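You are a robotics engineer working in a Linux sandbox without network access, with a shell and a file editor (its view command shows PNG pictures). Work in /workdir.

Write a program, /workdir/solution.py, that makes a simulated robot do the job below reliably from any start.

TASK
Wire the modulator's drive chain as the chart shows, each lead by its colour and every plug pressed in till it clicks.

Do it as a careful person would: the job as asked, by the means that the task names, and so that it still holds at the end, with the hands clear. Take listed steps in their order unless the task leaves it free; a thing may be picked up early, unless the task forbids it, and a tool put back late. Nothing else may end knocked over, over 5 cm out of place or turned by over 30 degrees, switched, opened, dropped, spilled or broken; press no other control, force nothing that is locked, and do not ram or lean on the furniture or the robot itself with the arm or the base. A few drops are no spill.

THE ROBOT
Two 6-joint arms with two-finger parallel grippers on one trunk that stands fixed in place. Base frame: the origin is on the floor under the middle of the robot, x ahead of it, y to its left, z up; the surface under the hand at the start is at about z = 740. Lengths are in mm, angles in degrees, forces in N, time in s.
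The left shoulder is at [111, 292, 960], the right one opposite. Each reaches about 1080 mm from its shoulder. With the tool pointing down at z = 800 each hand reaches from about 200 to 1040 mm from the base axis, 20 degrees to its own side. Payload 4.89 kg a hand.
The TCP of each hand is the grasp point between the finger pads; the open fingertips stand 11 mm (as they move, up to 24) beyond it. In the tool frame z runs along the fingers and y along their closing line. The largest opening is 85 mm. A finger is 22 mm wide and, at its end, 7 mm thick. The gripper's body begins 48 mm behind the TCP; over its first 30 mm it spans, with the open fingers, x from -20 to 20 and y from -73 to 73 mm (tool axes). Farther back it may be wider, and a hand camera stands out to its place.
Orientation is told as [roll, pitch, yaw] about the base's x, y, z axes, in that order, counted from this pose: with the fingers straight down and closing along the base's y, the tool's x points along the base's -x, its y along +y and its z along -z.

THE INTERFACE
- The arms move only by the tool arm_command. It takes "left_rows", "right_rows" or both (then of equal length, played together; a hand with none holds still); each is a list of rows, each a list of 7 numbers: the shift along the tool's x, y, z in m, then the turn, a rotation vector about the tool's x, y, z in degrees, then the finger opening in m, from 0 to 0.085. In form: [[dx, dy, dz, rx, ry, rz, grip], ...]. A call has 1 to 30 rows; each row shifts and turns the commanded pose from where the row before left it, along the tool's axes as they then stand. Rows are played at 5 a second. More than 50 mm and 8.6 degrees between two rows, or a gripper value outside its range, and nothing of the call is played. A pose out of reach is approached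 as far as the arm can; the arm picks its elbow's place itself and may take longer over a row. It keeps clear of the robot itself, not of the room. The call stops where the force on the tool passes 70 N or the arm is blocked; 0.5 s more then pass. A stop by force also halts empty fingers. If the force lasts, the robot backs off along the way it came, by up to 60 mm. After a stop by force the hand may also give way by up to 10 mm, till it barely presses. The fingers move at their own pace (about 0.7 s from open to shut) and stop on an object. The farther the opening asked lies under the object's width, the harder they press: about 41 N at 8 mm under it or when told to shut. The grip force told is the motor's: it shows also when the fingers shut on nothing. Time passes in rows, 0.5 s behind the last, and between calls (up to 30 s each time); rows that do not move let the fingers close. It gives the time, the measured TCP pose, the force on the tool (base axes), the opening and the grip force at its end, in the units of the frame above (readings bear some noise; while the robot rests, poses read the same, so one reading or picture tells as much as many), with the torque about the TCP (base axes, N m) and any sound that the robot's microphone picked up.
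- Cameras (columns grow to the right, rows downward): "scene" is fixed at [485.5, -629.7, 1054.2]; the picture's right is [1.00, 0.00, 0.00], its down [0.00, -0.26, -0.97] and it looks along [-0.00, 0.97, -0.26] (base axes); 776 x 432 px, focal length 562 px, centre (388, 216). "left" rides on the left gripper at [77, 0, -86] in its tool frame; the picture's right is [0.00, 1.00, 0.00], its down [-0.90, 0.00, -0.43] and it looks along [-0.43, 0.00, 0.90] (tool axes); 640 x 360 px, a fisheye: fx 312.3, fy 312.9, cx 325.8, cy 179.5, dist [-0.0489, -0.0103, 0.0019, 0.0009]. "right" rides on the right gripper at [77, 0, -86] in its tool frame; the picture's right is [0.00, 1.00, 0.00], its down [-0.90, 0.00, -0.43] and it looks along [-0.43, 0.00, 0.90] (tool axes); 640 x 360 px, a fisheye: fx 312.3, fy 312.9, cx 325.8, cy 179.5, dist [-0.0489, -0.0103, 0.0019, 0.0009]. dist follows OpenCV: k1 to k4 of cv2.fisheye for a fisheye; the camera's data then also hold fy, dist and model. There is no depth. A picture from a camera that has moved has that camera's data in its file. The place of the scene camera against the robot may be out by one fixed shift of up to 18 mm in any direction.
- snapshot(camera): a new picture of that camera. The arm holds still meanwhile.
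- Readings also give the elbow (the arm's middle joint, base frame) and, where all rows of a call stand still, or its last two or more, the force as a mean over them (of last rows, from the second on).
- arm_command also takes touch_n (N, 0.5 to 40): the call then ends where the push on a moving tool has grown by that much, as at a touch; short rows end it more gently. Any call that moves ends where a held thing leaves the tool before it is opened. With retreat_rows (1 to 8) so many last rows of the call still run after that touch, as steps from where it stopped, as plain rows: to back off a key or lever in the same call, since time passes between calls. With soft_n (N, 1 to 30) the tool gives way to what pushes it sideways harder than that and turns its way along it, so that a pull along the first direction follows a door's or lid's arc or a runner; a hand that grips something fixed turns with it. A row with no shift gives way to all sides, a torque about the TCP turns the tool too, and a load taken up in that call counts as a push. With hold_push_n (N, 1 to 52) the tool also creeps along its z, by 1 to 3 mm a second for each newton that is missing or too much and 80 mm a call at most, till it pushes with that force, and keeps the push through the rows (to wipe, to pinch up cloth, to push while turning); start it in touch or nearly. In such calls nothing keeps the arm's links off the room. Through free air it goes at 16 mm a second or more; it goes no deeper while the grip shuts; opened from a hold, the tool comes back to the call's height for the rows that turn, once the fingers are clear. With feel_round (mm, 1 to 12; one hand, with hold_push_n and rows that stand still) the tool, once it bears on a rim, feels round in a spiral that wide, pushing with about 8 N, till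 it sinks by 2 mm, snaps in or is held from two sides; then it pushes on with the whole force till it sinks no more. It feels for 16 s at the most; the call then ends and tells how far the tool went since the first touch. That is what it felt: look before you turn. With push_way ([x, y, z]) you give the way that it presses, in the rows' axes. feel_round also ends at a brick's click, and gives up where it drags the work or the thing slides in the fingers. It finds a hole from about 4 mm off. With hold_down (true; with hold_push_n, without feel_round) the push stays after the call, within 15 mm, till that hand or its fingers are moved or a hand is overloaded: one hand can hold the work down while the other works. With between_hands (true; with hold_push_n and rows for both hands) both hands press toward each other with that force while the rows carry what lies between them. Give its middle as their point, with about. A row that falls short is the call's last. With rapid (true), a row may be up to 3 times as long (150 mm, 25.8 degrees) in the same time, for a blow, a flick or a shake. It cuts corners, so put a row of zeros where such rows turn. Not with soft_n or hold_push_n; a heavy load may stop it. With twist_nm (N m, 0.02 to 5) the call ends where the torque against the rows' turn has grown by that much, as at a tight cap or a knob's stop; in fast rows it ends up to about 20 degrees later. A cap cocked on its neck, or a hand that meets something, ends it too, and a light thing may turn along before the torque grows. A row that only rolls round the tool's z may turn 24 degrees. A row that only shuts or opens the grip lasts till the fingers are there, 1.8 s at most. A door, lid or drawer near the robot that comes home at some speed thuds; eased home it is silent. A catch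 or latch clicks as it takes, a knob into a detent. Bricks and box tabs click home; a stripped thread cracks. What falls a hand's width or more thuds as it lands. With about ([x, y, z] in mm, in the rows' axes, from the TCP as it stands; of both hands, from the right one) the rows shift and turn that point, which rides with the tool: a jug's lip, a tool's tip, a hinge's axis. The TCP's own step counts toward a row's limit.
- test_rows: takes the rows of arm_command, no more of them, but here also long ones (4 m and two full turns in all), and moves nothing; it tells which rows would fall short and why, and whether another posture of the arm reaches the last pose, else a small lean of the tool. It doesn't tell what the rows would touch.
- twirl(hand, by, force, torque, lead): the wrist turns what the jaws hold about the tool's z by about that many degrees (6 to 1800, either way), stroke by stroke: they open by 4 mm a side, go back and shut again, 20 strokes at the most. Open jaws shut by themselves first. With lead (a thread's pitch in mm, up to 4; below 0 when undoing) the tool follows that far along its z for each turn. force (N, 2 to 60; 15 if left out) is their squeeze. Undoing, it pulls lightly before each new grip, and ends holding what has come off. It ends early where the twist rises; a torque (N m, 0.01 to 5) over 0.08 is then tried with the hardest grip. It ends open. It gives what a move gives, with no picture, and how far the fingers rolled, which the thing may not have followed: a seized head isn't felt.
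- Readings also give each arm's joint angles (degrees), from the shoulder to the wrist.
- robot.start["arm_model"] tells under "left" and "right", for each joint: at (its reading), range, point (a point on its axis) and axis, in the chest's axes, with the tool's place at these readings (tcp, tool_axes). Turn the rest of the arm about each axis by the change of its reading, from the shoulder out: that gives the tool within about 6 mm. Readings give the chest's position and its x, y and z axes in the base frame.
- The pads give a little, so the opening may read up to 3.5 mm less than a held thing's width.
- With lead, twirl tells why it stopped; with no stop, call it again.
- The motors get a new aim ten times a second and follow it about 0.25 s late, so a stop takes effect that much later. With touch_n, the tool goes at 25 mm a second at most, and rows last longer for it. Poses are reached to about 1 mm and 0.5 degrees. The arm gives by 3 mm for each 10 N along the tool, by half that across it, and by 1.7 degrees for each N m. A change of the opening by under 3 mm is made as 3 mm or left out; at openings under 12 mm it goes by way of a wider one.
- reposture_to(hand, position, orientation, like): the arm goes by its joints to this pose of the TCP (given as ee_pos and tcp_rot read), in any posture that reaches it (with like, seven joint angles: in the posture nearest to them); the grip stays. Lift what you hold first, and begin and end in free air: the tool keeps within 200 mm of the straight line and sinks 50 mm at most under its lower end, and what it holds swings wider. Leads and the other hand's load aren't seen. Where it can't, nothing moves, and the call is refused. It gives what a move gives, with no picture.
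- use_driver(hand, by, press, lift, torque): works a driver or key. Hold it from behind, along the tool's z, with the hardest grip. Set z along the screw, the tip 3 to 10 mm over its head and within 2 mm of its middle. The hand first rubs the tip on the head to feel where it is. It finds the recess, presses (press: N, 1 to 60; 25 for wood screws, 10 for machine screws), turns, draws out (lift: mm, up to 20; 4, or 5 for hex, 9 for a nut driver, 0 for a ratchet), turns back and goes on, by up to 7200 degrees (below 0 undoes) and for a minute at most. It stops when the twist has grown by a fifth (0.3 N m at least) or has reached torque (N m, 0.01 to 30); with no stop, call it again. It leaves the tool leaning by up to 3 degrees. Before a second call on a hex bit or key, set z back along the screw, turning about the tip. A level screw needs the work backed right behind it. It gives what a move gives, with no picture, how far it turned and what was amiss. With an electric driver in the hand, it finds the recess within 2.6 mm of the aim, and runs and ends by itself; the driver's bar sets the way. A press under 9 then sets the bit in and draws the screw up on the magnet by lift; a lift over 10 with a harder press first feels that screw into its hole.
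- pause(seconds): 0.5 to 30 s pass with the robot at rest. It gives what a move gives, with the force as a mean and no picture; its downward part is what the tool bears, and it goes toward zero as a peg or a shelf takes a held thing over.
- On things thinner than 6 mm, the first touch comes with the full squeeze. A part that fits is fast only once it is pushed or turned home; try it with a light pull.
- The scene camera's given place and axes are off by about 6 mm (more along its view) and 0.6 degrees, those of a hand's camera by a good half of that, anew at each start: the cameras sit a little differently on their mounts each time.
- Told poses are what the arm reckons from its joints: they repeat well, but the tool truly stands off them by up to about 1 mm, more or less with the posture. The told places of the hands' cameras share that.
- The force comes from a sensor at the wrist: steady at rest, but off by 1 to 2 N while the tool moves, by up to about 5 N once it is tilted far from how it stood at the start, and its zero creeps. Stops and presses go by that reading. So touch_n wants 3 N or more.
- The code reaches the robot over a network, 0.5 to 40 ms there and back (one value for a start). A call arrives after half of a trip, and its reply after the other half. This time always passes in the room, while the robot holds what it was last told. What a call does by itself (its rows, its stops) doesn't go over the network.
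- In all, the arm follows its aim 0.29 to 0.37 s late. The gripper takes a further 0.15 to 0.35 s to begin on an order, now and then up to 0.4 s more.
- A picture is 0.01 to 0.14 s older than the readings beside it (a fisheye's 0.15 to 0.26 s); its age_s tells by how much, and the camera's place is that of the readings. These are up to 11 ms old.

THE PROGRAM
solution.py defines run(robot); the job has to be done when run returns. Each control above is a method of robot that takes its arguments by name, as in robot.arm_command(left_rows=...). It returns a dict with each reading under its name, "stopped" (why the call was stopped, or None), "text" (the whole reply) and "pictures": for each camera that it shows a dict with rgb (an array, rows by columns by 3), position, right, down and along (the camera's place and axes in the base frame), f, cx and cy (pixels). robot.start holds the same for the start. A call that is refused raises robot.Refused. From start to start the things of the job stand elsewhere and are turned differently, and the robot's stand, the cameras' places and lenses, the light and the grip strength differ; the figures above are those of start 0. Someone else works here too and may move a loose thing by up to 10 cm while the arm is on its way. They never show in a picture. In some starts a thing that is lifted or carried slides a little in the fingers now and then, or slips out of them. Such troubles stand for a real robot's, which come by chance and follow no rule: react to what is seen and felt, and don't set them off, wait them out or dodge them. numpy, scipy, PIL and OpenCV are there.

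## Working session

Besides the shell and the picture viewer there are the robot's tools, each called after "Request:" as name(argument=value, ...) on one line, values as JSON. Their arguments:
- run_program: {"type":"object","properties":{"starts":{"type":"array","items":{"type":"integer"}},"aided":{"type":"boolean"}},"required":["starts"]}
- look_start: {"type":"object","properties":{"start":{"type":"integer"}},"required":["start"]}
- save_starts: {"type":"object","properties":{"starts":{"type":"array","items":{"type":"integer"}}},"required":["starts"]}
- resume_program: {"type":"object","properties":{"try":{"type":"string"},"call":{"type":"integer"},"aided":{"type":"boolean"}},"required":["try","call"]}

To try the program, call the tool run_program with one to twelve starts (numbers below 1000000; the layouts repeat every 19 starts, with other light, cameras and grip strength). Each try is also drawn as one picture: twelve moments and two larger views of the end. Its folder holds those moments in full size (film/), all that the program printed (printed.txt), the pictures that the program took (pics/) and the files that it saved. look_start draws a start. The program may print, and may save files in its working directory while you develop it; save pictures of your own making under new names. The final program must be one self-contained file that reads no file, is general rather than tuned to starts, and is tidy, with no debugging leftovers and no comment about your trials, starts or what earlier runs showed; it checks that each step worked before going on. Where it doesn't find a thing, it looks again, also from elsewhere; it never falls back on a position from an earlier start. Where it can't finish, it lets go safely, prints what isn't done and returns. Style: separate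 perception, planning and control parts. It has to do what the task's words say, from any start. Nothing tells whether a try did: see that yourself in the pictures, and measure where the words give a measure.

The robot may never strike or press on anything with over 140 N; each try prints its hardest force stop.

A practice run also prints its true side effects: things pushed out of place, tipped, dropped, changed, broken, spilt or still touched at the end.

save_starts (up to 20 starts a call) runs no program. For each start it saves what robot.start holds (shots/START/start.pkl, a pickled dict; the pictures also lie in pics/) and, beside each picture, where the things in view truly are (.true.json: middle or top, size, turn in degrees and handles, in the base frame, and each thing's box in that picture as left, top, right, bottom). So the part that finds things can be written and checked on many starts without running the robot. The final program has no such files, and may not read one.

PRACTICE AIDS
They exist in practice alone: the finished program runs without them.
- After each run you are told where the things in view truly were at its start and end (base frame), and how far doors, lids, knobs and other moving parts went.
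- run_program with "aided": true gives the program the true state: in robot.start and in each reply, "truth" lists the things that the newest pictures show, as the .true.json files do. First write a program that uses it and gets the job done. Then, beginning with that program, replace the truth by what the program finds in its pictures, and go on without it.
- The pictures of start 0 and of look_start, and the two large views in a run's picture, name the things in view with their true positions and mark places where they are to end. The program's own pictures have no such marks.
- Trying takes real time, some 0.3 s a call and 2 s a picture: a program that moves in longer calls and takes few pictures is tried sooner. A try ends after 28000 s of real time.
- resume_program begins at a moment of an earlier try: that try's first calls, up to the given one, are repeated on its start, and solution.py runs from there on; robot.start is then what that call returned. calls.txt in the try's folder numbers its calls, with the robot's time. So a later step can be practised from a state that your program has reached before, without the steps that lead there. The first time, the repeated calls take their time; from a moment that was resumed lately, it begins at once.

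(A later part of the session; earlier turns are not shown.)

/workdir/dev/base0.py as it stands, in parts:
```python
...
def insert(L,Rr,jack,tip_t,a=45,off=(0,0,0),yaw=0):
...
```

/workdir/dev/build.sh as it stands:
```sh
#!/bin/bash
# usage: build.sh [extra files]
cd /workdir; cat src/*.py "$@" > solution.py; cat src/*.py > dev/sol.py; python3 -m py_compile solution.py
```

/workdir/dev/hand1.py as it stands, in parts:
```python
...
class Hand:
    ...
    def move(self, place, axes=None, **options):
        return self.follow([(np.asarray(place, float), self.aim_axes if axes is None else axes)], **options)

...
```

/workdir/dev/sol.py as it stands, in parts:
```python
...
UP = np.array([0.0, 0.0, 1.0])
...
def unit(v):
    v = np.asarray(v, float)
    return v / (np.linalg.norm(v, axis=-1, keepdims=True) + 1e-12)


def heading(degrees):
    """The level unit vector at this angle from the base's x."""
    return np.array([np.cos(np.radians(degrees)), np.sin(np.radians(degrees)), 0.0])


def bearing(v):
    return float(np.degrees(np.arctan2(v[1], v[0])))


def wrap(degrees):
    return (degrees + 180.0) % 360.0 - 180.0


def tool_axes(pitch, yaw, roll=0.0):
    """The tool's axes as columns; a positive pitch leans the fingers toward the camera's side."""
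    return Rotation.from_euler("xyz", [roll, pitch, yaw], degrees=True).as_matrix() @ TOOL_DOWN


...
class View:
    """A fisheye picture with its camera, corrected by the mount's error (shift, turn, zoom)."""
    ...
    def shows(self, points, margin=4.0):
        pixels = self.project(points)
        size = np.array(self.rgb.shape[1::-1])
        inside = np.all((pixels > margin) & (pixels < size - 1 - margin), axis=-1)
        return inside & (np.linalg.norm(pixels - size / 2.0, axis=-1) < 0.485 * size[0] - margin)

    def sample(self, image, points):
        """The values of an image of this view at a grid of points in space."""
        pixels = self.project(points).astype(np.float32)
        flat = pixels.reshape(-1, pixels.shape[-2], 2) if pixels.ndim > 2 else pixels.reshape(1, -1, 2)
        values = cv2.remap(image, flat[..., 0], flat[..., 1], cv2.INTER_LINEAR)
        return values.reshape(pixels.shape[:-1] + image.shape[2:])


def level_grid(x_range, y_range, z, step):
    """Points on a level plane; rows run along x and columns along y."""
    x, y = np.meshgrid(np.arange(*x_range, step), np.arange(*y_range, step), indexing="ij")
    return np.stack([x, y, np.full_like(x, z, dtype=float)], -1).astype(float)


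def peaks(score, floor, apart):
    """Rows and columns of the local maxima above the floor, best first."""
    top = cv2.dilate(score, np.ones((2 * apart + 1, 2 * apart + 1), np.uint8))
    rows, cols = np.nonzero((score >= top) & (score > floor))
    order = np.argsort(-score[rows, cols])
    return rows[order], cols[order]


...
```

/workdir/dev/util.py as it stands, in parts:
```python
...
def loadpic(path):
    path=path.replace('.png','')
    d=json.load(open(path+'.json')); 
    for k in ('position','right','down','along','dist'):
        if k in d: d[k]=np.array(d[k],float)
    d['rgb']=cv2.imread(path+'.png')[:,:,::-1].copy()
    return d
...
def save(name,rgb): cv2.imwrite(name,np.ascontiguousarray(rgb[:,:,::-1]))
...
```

```bash
cd /workdir; cat > src/30_plugs.py <<'EOF'


def ramp(value, low, high):
    return np.clip((value - low) / (high - low), 0.0, 1.0)


def tints(rgb):
    """Log ratios of red and of blue to green, which shading hardly changes."""
    logs = np.log(rgb + 8.0)
    return np.stack([logs[..., 0] - logs[..., 1], logs[..., 2] - logs[..., 1]], -1)


def colour_maps(rgb, table_tint):
    """For each lead colour, for gold and for the bare table: how much each pixel looks like it."""
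    rgb = cv2.GaussianBlur(rgb, (0, 0), 0.6)
    reddish, bluish = np.moveaxis(tints(rgb) - table_tint, -1, 0)
    lit = ramp(rgb.max(axis=-1), 22.0, 40.0)
    blue = np.log(rgb[..., 2] + 8.0)
    level = np.median(blue[(np.abs(reddish) < 0.08) & (np.abs(bluish) < 0.1)], axis=None) if rgb.size else 0
    bare = (np.abs(reddish) < 0.1) & (bluish > -0.2) & (bluish < 0.07) & (blue > np.nan_to_num(level) - 0.7)
    for _ in range(2):
        weight = cv2.GaussianBlur(bare.astype(np.float32), (0, 0), 18) + 1e-4
        ground = (cv2.GaussianBlur(blue * bare, (0, 0), 18) + 1e-4 * np.nan_to_num(level)) / weight
        bare &= np.abs(blue - ground + 0.05) < 0.2
    neutral = ramp(reddish, -0.3, -0.2) * ramp(reddish, 0.1, 0.03) * ramp(bluish, -0.04, 0.04) * ramp(bluish, 0.45, 0.35)
    maps = {
        "red": ramp(reddish, 0.25, 0.7) * ramp(bluish, -0.45, -0.15) * lit,
        "yellow": ramp(bluish, -0.15, -0.5) * ramp(reddish, -0.2, -0.05) * ramp(reddish, 0.4, 0.25) * lit,
        "green": ramp(reddish, -0.12, -0.45) * ramp(bluish, 0.05, -0.1) * lit,
        "blue": ramp(bluish, 0.28, 0.55) * ramp(reddish, -0.08, -0.2) * lit,
        "white": ramp(blue - ground, 0.04, 0.2) * neutral,
        "gold": ramp(bluish, -0.12, -0.4) * ramp(reddish, -0.05, 0.08) * ramp(reddish, 0.75, 0.55) * lit,
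        "orange": ramp(bluish, -0.12, -0.4) * ramp(reddish, 0.14, 0.24) * ramp(reddish, 0.75, 0.55) * lit,
        "table": ramp(np.abs(reddish), 0.16, 0.1) * ramp(np.abs(bluish + 0.04), 0.22, 0.14) * ramp(blue - ground, -0.8, -0.6),
    }
    maps["table"] = maps["table"] * (1.0 - maps["white"])
    return {name: values.astype(np.float32) for name, values in maps.items()}


class Plug:
    """A plug's pose: its middle and the way that its pin points."""

    def __init__(self, middle, way, score=0.0):
        self.middle, self.way, self.score = np.asarray(middle, float), unit(way), float(score)

    def at(self, behind_tip):
        return self.middle + self.way * (PLUG_LENGTH / 2 - behind_tip)


def plug_templates(angle):
    """Weights on the body's colour and on gold for a plug seen from above, at 1 mm a pixel."""
    x, y = np.mgrid[-28:29, -28:29].astype(np.float32)
    way = heading(angle)
    s, t = PLUG_LENGTH / 2 - (x * way[0] + y * way[1]), np.abs(y * way[0] - x * way[1])
    radius = np.interp(s, [TAPER_FROM, PLUG_LENGTH], [PLUG_RADIUS, END_RADIUS])
    body = (s > COLLAR_TO + 1) & (s < PLUG_LENGTH - 1) & (t < radius - 1.5)
    beside = (s > COLLAR_FROM) & (s < PLUG_LENGTH + 4) & (t > radius + 1.5) & (t < 12)
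    ahead = (s > 1) & (s < COLLAR_FROM - 1.5) & (t < 8)
    cord = (s > PLUG_LENGTH + 1) & (s < PLUG_LENGTH + 6) & (t < 1.6)
    collar = (s > COLLAR_FROM + 0.5) & (s < COLLAR_TO - 0.5) & (t < PLUG_RADIUS - 1)

    def mean(mask):
        return mask.astype(np.float32) / mask.sum()

    return 0.6 * mean(body) + 0.15 * mean(cord) - 0.5 * mean(beside) - 0.25 * mean(ahead), \
        0.3 * mean(collar) - 0.15 * mean(ahead)


def spot_plugs(view, colour, x_range, y_range, z):
    """Rough poses of the plugs of one colour that lie about level at height z, best first."""
    grid = level_grid(x_range, y_range, z, 1.0)
    seen = view.shows(grid).astype(np.float32)
    body, gold = view.sample(view.maps[colour], grid) * seen, view.sample(view.maps["gold"], grid) * seen
    angles = np.arange(0, 360, 15)
    scores = np.array([cv2.filter2D(body, -1, on_body) + cv2.filter2D(gold, -1, on_gold)
                       for on_body, on_gold in map(plug_templates, angles)])
    best = scores.max(axis=0)
    return [Plug(grid[r, c], heading(angles[scores[:, r, c].argmax()]), best[r, c])
            for r, c in zip(*peaks(best, 0.42, 7))][:6]


def plug_match(view, colour, middles, ways):
    """How well the edges of a plug at each of these poses lie on the view's colour edges (0 to 1)."""
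    sight = unit(view.eye - middles)
    side = unit(np.cross(ways, sight))
    face = np.cross(side, ways)
    ahead = np.sign(np.sum(sight * ways, -1))[:, None]
    whole = view.maps.setdefault(colour + " plug", np.maximum(view.maps[colour], view.maps["gold"]))

    def value(image, s, t, height):
        s, t, height = (np.broadcast_to(v, (len(middles), np.shape(s + t)[-1]))[..., None] for v in (s, t, height))
        points = middles[:, None] + (PLUG_LENGTH / 2 - s) * ways[:, None] + t * side[:, None] + height * face[:, None]
        return view.sample(image, points)

    def edge(image, s, t, height, ds, dt):
        steps = [value(image, s - k * ds, t - k * dt, height) - value(image, s + k * ds, t + k * dt, height)
                 for k in (0.6, 1.5)]
        return np.mean(steps, axis=(0, 2))

    s = np.tile(np.arange(COLLAR_FROM + 1.5, PLUG_LENGTH, 2.0), 2)
    sign = np.repeat([-1.0, 1.0], len(s) // 2)
    sides = edge(whole, s, sign * np.interp(s, [TAPER_FROM, PLUG_LENGTH], [PLUG_RADIUS, END_RADIUS]), 0.0, 0.0, sign)
    t = np.array([-5.5, -4.5, -3.5, -2.5, 2.5, 3.5, 4.5, 5.5])
    arc = np.sqrt(PLUG_RADIUS ** 2 - t ** 2)
    front = edge(whole, np.full(8, COLLAR_FROM), t, -ahead * arc, -1.0, 0.0)
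    seam = edge(view.maps["orange" if colour == "yellow" else "gold"], np.full(8, COLLAR_TO), t, arc, 1.0, 0.0)
    if colour != "yellow":
        seam = (seam + edge(view.maps[colour], np.full(8, COLLAR_TO), t, arc, -1.0, 0.0)) / 2
    return 0.6 * sides + 0.2 * front + 0.2 * seam


def fit_plug(views, colour, guess, free_height):
    """The pose near the guess that best matches the views; one view fits a level plug at the guess's height."""
    def poses(values):
        yaw, rise = np.radians(values[:, 3]), np.radians(values[:, 4])
        return values[:, :3], np.stack([np.cos(yaw) * np.cos(rise), np.sin(yaw) * np.cos(rise), np.sin(rise)], -1)

    best = np.array([*guess.middle, bearing(guess.way), np.degrees(np.arcsin(guess.way[2]))])
    spread = np.array([2.5, 2.5, 3.0 * free_height, 7.0, 9.0 * free_height])
    random = np.random.default_rng(0)
    for _ in range(9):
        trials = best + spread * random.standard_normal((250, 5))
        trials[0] = best
        scores = np.mean([plug_match(view, colour, *poses(trials)) for view in views], axis=0)
        top = np.argsort(-scores)[:8]
        best, spread = trials[top].mean(axis=0), spread * 0.7
    middle, way = poses(best[None])
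    return Plug(middle[0], way[0], scores[top[0]])
EOF
cat > src/00_head.py <<'EOF'
"""Wires the modulator's drive chain: five coax leads, each into the two jacks that the chart gives."""

import cv2
import numpy as np
from scipy.optimize import least_squares
from scipy.spatial.transform import Rotation

TABLE_Z = 740.0
MODULE_HEIGHT = 38.0
JACK_PLACES = np.array([0, 65, 105, 145, 217.5, 290, 330, 387, 433, 505])
PLUG_LENGTH, PLUG_RADIUS, END_RADIUS = 40.0, 7.0, 3.5
COLLAR_FROM, COLLAR_TO, TAPER_FROM = 9.0, 14.0, 34.0
EOF
dev/build.sh; cat > dev/t_plug.py <<'EOF'
import sys,glob,json,time; sys.path.insert(0,'dev')
from util import loadpic,save
from sol import *
np.set_printoptions(suppress=True,precision=1,linewidth=170)
M={0:[-1.33,0.05,-3.85,-0.31,-0.15,-0.17,-0.06],5:[-0.13,1.31,-3.06,-0.24,-0.33,0.09,0.01],6:[-0.09,0.99,-0.52,-0.13,0.19,-0.52,0.01],9:[4.87,-0.14,-4.4,-0.22,0.27,-0.07,-0.13],16:[0.54,-0.4,-6.23,-0.05,0.27,0.09,-0.03]}
JX={0:613,5:663,6:763,9:663,16:663}
ims=[]
for s in M:
    th=[]
    for c in ('left','right','scene'): th+=json.load(open(f'shots/{s}/pics/000_{c}.true.json'))['things']
    vs=[View(loadpic(f'runs/007_start{s}/pics/{n}_left'),np.array(M[s])) for n in ('026','029','033')]
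    g=level_grid((JX[s]-300,JX[s]-70),(0,400),740,4); tint=np.median(tints(vs[1].sample(vs[1].rgb,g)).reshape(-1,2),0)
    t0=time.time()
    for v in vs: v.maps=colour_maps(v.rgb,tint)
    v=vs[1]; m=v.maps
    im=sum(m[c][...,None]*np.array(k) for c,k in (('red',(255,0,0)),('yellow',(255,255,0)),('green',(0,255,0)),('blue',(0,0,255)),('white',(255,255,255)),('table',(70,70,70)),('orange',(0,-130,130))))
    ims.append(np.clip(im,0,255).astype(np.uint8))
    for col in ('red','yellow','green','blue','white'):
        out=''
        for v in vs:
            for p in spot_plugs(v,col,(JX[s]-330,JX[s]+60),(v.eye[1]-190,v.eye[1]+190),747):
                q=fit_plug([v],col,p,0)
                t=min([t for t in th if t['name']==col+' coax plug'],key=lambda t:np.linalg.norm(t['centre']-q.middle))
                e=q.middle-t['centre']; w=heading(t['yaw']-90)
                out+=' [%.2f %.2f: %.1f %.1f %.0f]'%(p.score,q.score,e@w,e@np.cross(UP,w),wrap(bearing(q.way)-t['yaw']+90))
        print(s,col,out)
    print('time',time.time()-t0)
ims.append(ims[0]*0)
save('tmp/a.png',np.vstack([np.hstack(ims[i:i+2]) for i in (0,2,4)]))
EOF
python3 dev/t_plug.py
```

```text
0 red  [0.52 0.26: -252.1 302.3 93] [0.51 0.33: -247.9 261.8 -82] [0.47 0.18: -244.2 271.9 71] [0.46 0.22: -198.6 311.7 -2] [0.45 0.28: -194.4 260.7 2] [0.44 0.18: -223.0 292.6 -153] [0.93 0.75: -1.1 0.1 1] [0.92 0.75: -1.4 -0.2 1] [0.55 0.51: -8.3 -0.0 -179] [0.55 0.51: -8.6 -0.3 -179] [0.91 0.63: -1.3 0.2 -0] [0.53 0.30: -14.9 2.7 164]
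0 yellow  [1.01 0.62: -1.4 1.0 -0] [1.00 0.62: -1.9 0.5 0] [0.73 0.27: -190.6 -188.9 5] [0.68 0.22: -248.6 -245.1 -116] [0.65 0.21: -191.0 -214.3 24] [0.61 0.18: -220.4 -222.4 -71] [0.75 0.33: -192.1 -246.3 -6] [0.65 0.19: -243.2 -172.9 124] [0.64 0.25: -184.6 -210.5 91] [0.62 0.18: -219.6 -240.1 -85] [0.61 0.18: -246.0 -238.9 -86] [0.59 0.18: -223.5 -189.8 70]
0 green  [0.99 0.76: -1.1 -0.3 1] [0.98 0.76: -1.1 -0.3 0] [0.55 0.29: -17.9 -3.0 -163] [0.55 0.31: -16.8 -2.9 -164] [0.93 0.67: -0.9 0.8 -0] [0.92 0.65: -1.2 0.9 -0] [0.56 0.28: -14.8 -1.6 -162] [0.54 0.28: -15.0 -2.0 -162]
0 blue  [0.89 0.57: -2.7 0.2 -3] [0.72 0.59: -2.5 -0.8 -0] [0.55 0.21: -175.0 219.2 74] [0.55 0.21: -190.9 163.7 -106] [0.52 0.30: -15.1 -2.7 -164] [0.50 0.23: -12.1 0.2 154] [0.92 0.63: -1.5 0.4 1] [0.88 0.62: -1.2 1.1 2] [0.55 0.33: -15.2 2.8 166] [0.55 0.31: -14.9 3.6 166]
0 white  [0.87 0.55: -1.2 -1.1 0] [0.73 0.55: -1.3 -1.3 -1] [0.53 0.34: -12.4 -1.9 -174] [0.52 0.21: -263.6 104.9 58] [0.52 0.21: -270.0 109.3 82] [0.52 0.31: -270.5 91.5 -77] [0.85 0.50: -1.9 0.4 1] [0.80 0.47: -1.4 0.2 1] [0.57 0.30: -223.5 -3.4 108] [0.56 0.41: -209.0 -52.9 110] [0.56 0.28: -228.4 -254.3 -63] [0.55 0.25: -13.8 0.6 -177] [0.69 0.45: -159.8 -210.6 109] [0.59 0.39: -142.6 -266.8 -77] [0.56 0.24: -245.5 -191.8 84] [0.53 0.25: -178.5 -253.5 -75] [0.51 0.41: -192.8 -206.8 106] [0.49 0.18: -200.3 -253.9 171]
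time 9.51507568359375
5 red  [0.56 0.25: -243.6 306.4 106] [0.52 0.29: -234.3 266.5 -74] [0.49 0.16: -232.1 276.9 80] [0.47 0.21: -192.7 321.7 5] [0.45 0.26: -182.0 272.1 11] [0.44 0.22: -217.7 311.5 110] [0.94 0.70: -2.5 -1.2 -1] [0.92 0.70: -2.5 -0.4 1] [0.54 0.47: -8.5 -1.1 179] [0.54 0.47: -8.2 -0.4 -179] [0.81 0.56: -3.1 0.4 -0] [0.65 0.48: -3.0 0.9 -1] [0.55 0.31: -16.4 2.6 166] [0.51 0.21: -10.5 1.5 -144]
5 yellow  [0.99 0.69: -1.9 0.4 1] [0.98 0.66: -2.6 0.8 1] [0.74 0.27: -179.7 -84.0 -4] [0.71 0.24: -242.2 -132.3 -135] [0.66 0.22: -182.3 -109.1 17] [0.59 0.16: -211.6 -113.3 -82] [0.74 0.31: -182.0 -137.8 -101] [0.63 0.24: -176.7 -102.8 84] [0.60 0.17: -215.4 -131.9 -93] [0.60 0.17: -207.1 -79.6 62] [0.59 0.16: -239.7 -128.0 -89] [0.59 0.15: -231.3 -59.6 46] [0.43 0.23: -276.4 -415.2 49]
5 green  [0.88 0.61: -1.6 0.1 1] [0.86 0.60: -1.2 0.0 0] [0.59 0.38: -11.8 -0.0 -180] [0.59 0.38: -12.0 0.1 -180] [0.82 0.56: -1.4 0.9 0] [0.79 0.51: -1.6 0.9 0] [0.56 0.37: -9.4 1.0 178] [0.55 0.35: -10.6 0.9 179]
5 blue  [0.54 0.34: -115.4 269.3 -125] [0.52 0.21: -144.1 277.1 -109] [0.50 0.25: -103.9 281.1 37] [0.48 0.26: -104.3 325.3 78] [0.48 0.22: -82.8 282.4 51] [0.48 0.22: -109.2 305.3 -98] [0.84 0.52: -3.1 0.6 -2] [0.82 0.50: -3.2 -0.8 2] [0.54 0.36: -8.0 -0.6 -180] [0.52 0.30: -17.3 3.4 165]
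5 white  [0.61 0.25: -109.3 327.0 -8] [0.60 0.23: -222.6 271.1 -104] [0.59 0.30: -218.6 285.3 75] [0.57 0.30: -122.7 292.4 -110] [0.48 0.25: -158.0 302.6 -110] [0.47 0.26: -90.6 389.2 -38] [0.88 0.52: -1.8 -0.2 3] [0.86 0.54: -1.7 0.2 1] [0.66 0.37: -181.4 100.7 -108] [0.63 0.34: -190.1 72.6 73] [0.62 0.31: -156.7 179.9 74] [0.60 0.26: -301.0 -25.8 -97] [0.68 0.39: -219.2 -26.1 73] [0.64 0.33: -1.3 1.9 1] [0.62 0.33: -0.9 1.7 1] [0.61 0.32: -328.8 -19.7 73] [0.58 0.34: -239.1 -34.5 -107] [0.57 0.27: -280.9 41.5 77]
time 9.15632700920105
6 red  [0.86 0.72: -1.2 -1.8 1] [0.54 0.31: -13.6 -0.6 171] [0.52 0.26: -270.0 196.5 110] [0.49 0.31: -255.5 156.9 -66] [0.47 0.22: -219.6 217.4 7] [0.46 0.21: -196.5 170.1 -74] [0.85 0.68: -1.4 -0.5 1] [0.85 0.69: -1.0 -0.8 0] [0.53 0.29: -17.1 2.1 165] [0.53 0.31: -16.4 1.8 164]
6 yellow  [0.91 0.62: -2.6 -0.7 1] [0.89 0.61: -1.8 -1.2 1] [0.72 0.26: -79.5 -147.0 25] [0.67 0.24: -114.4 -216.0 -95] [0.64 0.21: -73.3 -167.3 52] [0.59 0.18: -99.7 -187.2 -53] [0.74 0.37: -61.3 -202.0 15] [0.63 0.20: -87.8 -204.5 -65] [0.62 0.21: -114.7 -213.3 -67] [0.62 0.27: -68.0 -158.6 110] [0.61 0.21: -133.0 -148.3 79] [0.59 0.22: -104.9 -152.4 87]
6 green  [0.85 0.67: -1.4 -1.0 -0] [0.85 0.67: -0.9 -0.7 1] [0.56 0.39: -10.7 -0.7 -179] [0.56 0.38: -12.8 -1.1 -179] [0.90 0.62: -1.5 0.0 1] [0.82 0.56: -0.5 0.1 1] [0.55 0.38: -11.6 -0.2 -179] [0.47 0.35: -11.3 -0.3 -178] [0.43 0.21: -40.2 4.8 -180]
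6 blue  [0.82 0.62: -1.2 -1.7 1] [0.56 0.21: -250.1 222.7 -105] [0.52 0.20: -234.0 279.2 73] [0.49 0.42: -7.5 -1.5 -179] [0.46 0.27: -208.9 271.9 75] [0.45 0.24: -153.7 259.4 -25] [0.85 0.61: -1.4 -0.8 2] [0.84 0.58: -1.4 -0.4 3] [0.58 0.30: -18.3 1.9 165] [0.57 0.31: -16.8 2.3 164]
6 white  [0.89 0.66: -2.0 -2.0 1] [0.87 0.69: -1.7 -0.6 -1] [0.57 0.30: -18.0 -1.3 174] [0.55 0.32: -17.4 2.2 166] [0.51 0.28: -95.9 155.3 -23] [0.50 0.19: -191.0 -3.6 -83] [0.77 0.47: -1.5 0.0 0] [0.73 0.43: -1.7 1.0 2] [0.58 0.24: -20.1 -0.8 -174] [0.57 0.26: -15.2 6.7 171] [0.57 0.34: -102.3 -66.9 89] [0.56 0.26: -183.0 -256.5 -81] [0.66 0.46: -104.9 -232.0 88] [0.58 0.31: -107.0 -297.6 -91] [0.54 0.41: -135.5 -266.6 -88] [0.52 0.42: -105.4 -262.5 -92] [0.52 0.43: -105.2 -253.6 89] [0.52 0.38: -157.1 -200.4 -27]
time 9.069092035293579
9 red  [0.56 0.27: -378.6 287.6 103] [0.53 0.29: -367.8 248.2 -71] [0.47 0.17: -306.2 257.4 9] [0.46 0.20: -328.9 305.0 9] [0.44 0.22: -352.8 293.7 110] [0.43 0.15: -345.0 265.9 160] [0.88 0.63: -0.5 -0.7 1] [0.87 0.64: -0.5 -0.6 2] [0.58 0.48: -5.9 -0.8 -179] [0.57 0.48: -5.6 -0.7 -179] [0.81 0.54: -1.1 0.3 2] [0.81 0.49: -1.1 0.3 0] [0.56 0.43: -7.2 0.2 -180] [0.55 0.38: -7.3 0.1 178]
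9 yellow  [0.89 0.56: -0.8 -1.0 2] [0.88 0.58: -1.3 -0.6 1] [0.78 0.26: -265.8 -114.8 -14] [0.66 0.28: -328.1 -123.9 -46] [0.62 0.29: -336.1 -98.3 69] [0.61 0.15: -287.0 -119.0 -82] [0.78 0.33: -278.2 -167.9 -112] [0.67 0.25: -260.6 -119.7 73] [0.62 0.18: -336.4 -146.1 -110] [0.61 0.18: -309.8 -155.5 -106] [0.54 0.15: -273.9 -137.6 -23] [0.53 0.17: -330.8 -81.6 70]
9 green  [0.87 0.65: -0.5 -1.3 -1] [0.87 0.65: -0.9 -1.5 -0] [0.57 0.37: -11.1 -1.1 179] [0.56 0.36: -12.7 -1.5 179] [0.79 0.53: -0.9 -0.6 0] [0.79 0.50: -0.1 -0.3 1] [0.57 0.36: -11.7 -0.7 180] [0.57 0.34: -11.5 -0.6 -178]
9 blue  [0.52 0.19: -200.5 259.8 -92] [0.47 0.25: -173.8 316.5 91] [0.45 0.27: -173.2 258.9 -91] [0.45 0.20: -118.3 319.4 -10] [0.44 0.20: -118.5 255.7 8] [0.77 0.54: -1.7 -1.1 2] [0.68 0.50: -1.6 -0.0 -3] [0.53 0.25: -9.0 -0.2 -156] [0.48 0.39: -6.7 -0.9 -179] [0.48 0.26: -15.3 2.6 165]
9 white  [0.85 0.47: -2.1 -1.4 4] [0.81 0.38: -3.0 -0.8 -4] [0.61 0.30: 32.8 236.7 62] [0.56 0.26: -99.2 197.6 58] [0.53 0.23: -124.1 157.8 57] [0.51 0.27: -7.3 -0.7 179] [0.71 0.42: -1.2 -0.3 4] [0.68 0.36: -0.5 0.6 2] [0.61 0.31: -177.4 -22.5 -123] [0.60 0.28: -232.0 -9.5 -121] [0.58 0.19: -201.2 64.8 35] [0.56 0.37: -123.8 -6.7 -122] [0.63 0.37: -243.7 19.9 -20] [0.61 0.29: -330.0 -101.9 55] [0.59 0.26: -200.8 -68.9 60] [0.57 0.28: -244.1 -134.8 -123] [0.55 0.36: -254.6 -97.1 -122] [0.54 0.29: -218.3 -40.7 60]
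time 9.66064453125
16 red  [0.53 0.25: -395.4 189.6 121] [0.51 0.30: -376.9 153.3 -58] [0.50 0.19: -377.2 164.0 94] [0.46 0.22: -349.7 216.9 18] [0.45 0.28: -327.0 171.7 24] [0.45 0.16: -369.6 192.4 -122] [0.97 0.76: -0.7 1.4 1] [0.94 0.74: -0.2 1.8 0] [0.56 0.51: -6.9 1.3 -180] [0.56 0.52: -6.3 1.8 -180] [0.94 0.65: -1.3 1.8 0] [0.74 0.62: -0.9 2.4 1]
16 yellow  [1.00 0.67: -0.2 0.9 0] [0.99 0.68: -0.0 0.6 0] [0.73 0.28: -203.4 -8.6 -7] [0.69 0.23: -261.0 -43.6 -136] [0.64 0.23: -206.5 -26.1 18] [0.62 0.31: -275.7 -5.6 79] [0.95 0.58: 0.1 1.4 -0] [0.76 0.34: -213.7 -67.3 -11] [0.63 0.26: -200.0 -23.3 84] [0.61 0.18: -240.1 -57.0 -93] [0.61 0.17: -265.5 -52.8 -94] [0.61 0.18: -230.8 0.2 66]
16 green  [0.92 0.69: -0.3 1.8 1] [0.91 0.69: -0.4 1.8 1] [0.58 0.38: -11.4 1.7 -180] [0.57 0.50: -6.6 1.8 -180] [0.51 0.30: -159.0 -7.5 86] [0.51 0.27: -157.5 5.0 -80] [0.87 0.66: -0.8 2.6 1] [0.84 0.60: -0.8 2.7 1] [0.56 0.37: -11.4 2.3 -179] [0.54 0.36: -10.8 2.5 -180] [0.49 0.25: -155.5 5.5 -67]
16 blue  [0.49 0.24: -338.7 124.1 18] [0.48 0.28: -385.3 99.0 115] [0.46 0.29: -361.0 46.4 -67] [0.44 0.24: -309.0 66.1 33] [0.44 0.16: -319.3 64.3 -10] [0.87 0.60: -0.3 1.9 0] [0.86 0.60: -0.7 1.8 -0] [0.56 0.37: -10.9 1.8 -180] [0.56 0.31: -16.6 4.7 164]
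16 white  [0.89 0.63: -0.0 1.2 1] [0.88 0.54: 0.4 0.9 4] [0.56 0.29: -176.4 180.2 108] [0.52 0.35: -161.2 109.7 103] [0.52 0.23: -153.3 105.3 -19] [0.51 0.27: -147.4 48.0 -80] [0.82 0.48: -0.5 2.1 3] [0.78 0.46: -0.4 2.2 2] [0.62 0.32: -130.7 23.1 104] [0.62 0.26: -138.9 -204.1 -141] [0.57 0.21: -161.1 -222.1 -63] [0.55 0.32: -143.8 -88.1 -75] [0.68 0.38: -86.2 -186.1 101] [0.60 0.31: -72.0 -255.2 -78] [0.58 0.33: -156.6 -289.4 101] [0.56 0.40: -106.7 -233.2 -76] [0.54 0.35: -79.4 -217.9 -80] [0.54 0.34: -82.2 -205.0 104]
time 9.566645622253418
```

View /workdir/tmp/a.png

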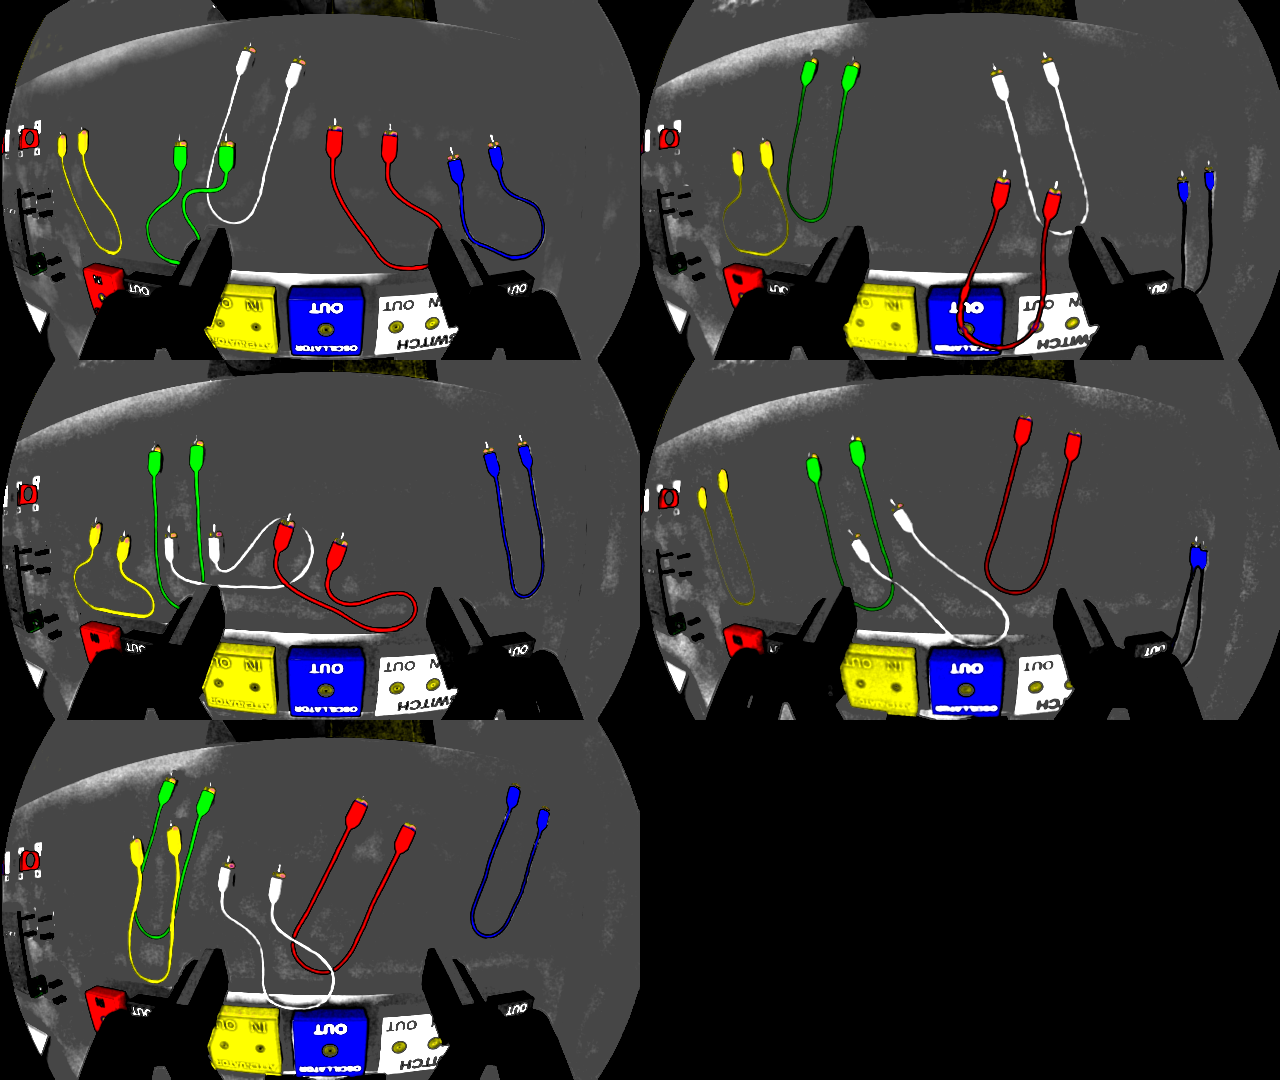

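```bash
cd /workdir; sed -i 's/COLLAR_FROM, COLLAR_TO, TAPER_FROM = .*/COLLAR_FROM, COLLAR_TO, TAPER_FROM = 10.0, 15.0, 34.5/' src/00_head.py; sed '/^def run/,$d' dev/hand1.py > dev/hand2.py; cat >> dev/hand2.py <<'EOF'
def run(robot):
    L=Hand(robot,'left'); L.opening=0
    ax=tool_axes(-45,0); p0=np.array([594.7,222.8,816.]); 
    for d in [(0,0),(1.5,0),(2.5,0),(3.5,0),(5,0),(-1.5,0),(-2.5,0),(-3.5,0),(-5,0),(0,1.5),(0,2.5),(0,3.5),(0,-1.5),(0,-2.5),(0,-3.5),(0,0)]:
        g=p0+[*d,0]
        L.move(L.aim*[1,1,0]+[0,0,820],ax,step=3); L.move(g+[0,0,3],ax,step=3,rest=2); f0=L.force.copy(); q=L.place-p0
        L.move(g-[0,0,12],ax,step=1.0,touch_n=6)
        L.move(L.aim,rest=2)
        t=[t for t in robot.snapshot(camera='left')['truth'] if t['name']=='red coax plug' and t['centre'][2]>770][0]
        print(d,q.round(1)[:2],(L.place-p0).round(1),(L.force-f0).round(0),t['centre'],t['tilt'])
EOF
dev/build.sh dev/hand2.py
```

```text
(no output)
```

Request:
resume_program(try="runs/005_start0", call=14, aided=true)

```text
start 0: the program ran to its end; ended at 126 s after 80 calls; force stops 0; side effects: rf red a is still touched; picture: runs/008_start0/film.png
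truly, at the start (base frame, mm): blue coax lead middle [514.0, 434.0, 742.0]; blue coax plug middle [432.0, 406.0, 747.0], turned -74.0 degrees; blue coax plug middle [447.0, 356.0, 747.0], turned -74.0 degrees; red coax lead middle [508.0, 291.0, 742.0]; red coax plug middle [426.0, 285.0, 747.0], turned -95.0 degrees; red coax plug middle [422.0, 231.0, 747.0], turned -95.0 degrees; white coax lead middle [441.0, 138.0, 743.0]; white coax plug middle [354.0, 194.0, 747.0], turned -107.0 degrees; white coax plug middle [338.0, 142.0, 747.0], turned -107.0 degrees; green coax lead middle [508.0, 62.0, 743.0]; green coax plug middle [435.0, 123.0, 747.0], turned -92.0 degrees; green coax plug middle [433.0, 69.0, 747.0], turned -92.0 degrees; yellow coax lead middle [500.0, -88.0, 743.0]; yellow coax plug middle [409.0, -94.0, 747.0], turned -88.0 degrees; yellow coax plug middle [411.0, -147.0, 747.0], turned -88.0 degrees; slotted holder middle [598.0, -190.0, 757.0], turned -90.0 degrees
truly, at the end (base frame, mm): blue coax lead middle [514.0, 434.0, 742.0]; blue coax plug middle [432.0, 406.0, 747.0], turned -74.0 degrees; blue coax plug middle [447.0, 356.0, 747.0], turned -74.0 degrees; red coax lead middle [555.0, 251.0, 785.0]; red coax plug middle [612.0, 222.0, 796.0], turned -100.0 degrees; red coax plug middle [423.0, 225.0, 747.0], turned -96.0 degrees; white coax lead middle [441.0, 138.0, 743.0]; white coax plug middle [354.0, 194.0, 747.0], turned -107.0 degrees; white coax plug middle [338.0, 142.0, 747.0], turned -107.0 degrees; green coax lead middle [508.0, 62.0, 743.0]; green coax plug middle [435.0, 123.0, 747.0], turned -92.0 degrees; green coax plug middle [433.0, 69.0, 747.0], turned -92.0 degrees; yellow coax lead middle [500.0, -88.0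, 743.0]; yellow coax plug middle [409.0, -94.0, 747.0], turned -88.0 degrees; yellow coax plug middle [411.0, -147.0, 747.0], turned -88.0 degrees; slotted holder middle [598.0, -190.0, 757.0], turned -90.0 degrees
(0, 0) [0.7 1.2] [ 0.6  0.  -5.2] [-0. -0. -2.] [613.0, 223.0, 792.0] 1
(1.5, 0) [1.  0.5] [ 0.8  0.  -5.2] [ 1. -1. -1.] [614.0, 223.0, 792.0] 2
(2.5, 0) [2.6 0.3] [ 2.5  0.1 -3.7] [-0. -1. -2.] [615.0, 223.0, 794.0] 5
(3.5, 0) [3.5 0.2] [ 3.3  0.2 -4.8] [ 1. -0.  1.] [615.0, 223.0, 793.0] 6
(5, 0) [5.4 0. ] [ 5.   0.  -2.4] [ 0.  0. -0.] [617.0, 223.0, 795.0] 6
(-1.5, 0) [-0.7 -0.1] [-0.8 -0.3 -2.1] [-0.  1.  1.] [611.0, 222.0, 796.0] 6
(-2.5, 0) [-2.8  0.7] [-3.   1.  -1.9] [ 1. -0.  1.] [609.0, 223.0, 796.0] 6
(-3.5, 0) [-2.9 -0.2] [-3.  -0.3 -1.9] [ 0. -0.  1.] [609.0, 222.0, 796.0] 6
(-5, 0) [-5.1 -0.3] [-5.2 -0.4 -1.8] [0. 0. 1.] [607.0, 222.0, 796.0] 6
(0, 1.5) [-0.5  1.9] [-0.7  1.8 -2. ] [-0. -0.  1.] [611.0, 224.0, 796.0] 6
(0, 2.5) [0.8 2.6] [ 0.4  2.6 -2. ] [0. 0. 0.] [612.0, 225.0, 796.0] 6
(0, 3.5) [0.7 3.6] [ 0.2  3.4 -2.1] [1. 0. 1.] [612.0, 226.0, 796.0] 6
(0, -1.5) [ 0.1 -1.4] [-0.7 -1.3 -1.8] [ 0. -1.  0.] [611.0, 221.0, 796.0] 6
(0, -2.5) [ 0.3 -2.4] [ 0.3 -2.5 -2.1] [ 0. -1.  1.] [612.0, 220.0, 796.0] 6
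(0, -3.5) [ 0.2 -3.6] [ 0.2 -3.4 -1.9] [1. 0. 1.] [612.0, 219.0, 796.0] 7
(0, 0) [ 0.4 -0.2] [-0.1 -0.2 -2.1] [1. 1. 1.] [612.0, 222.0, 796.0] 6
```

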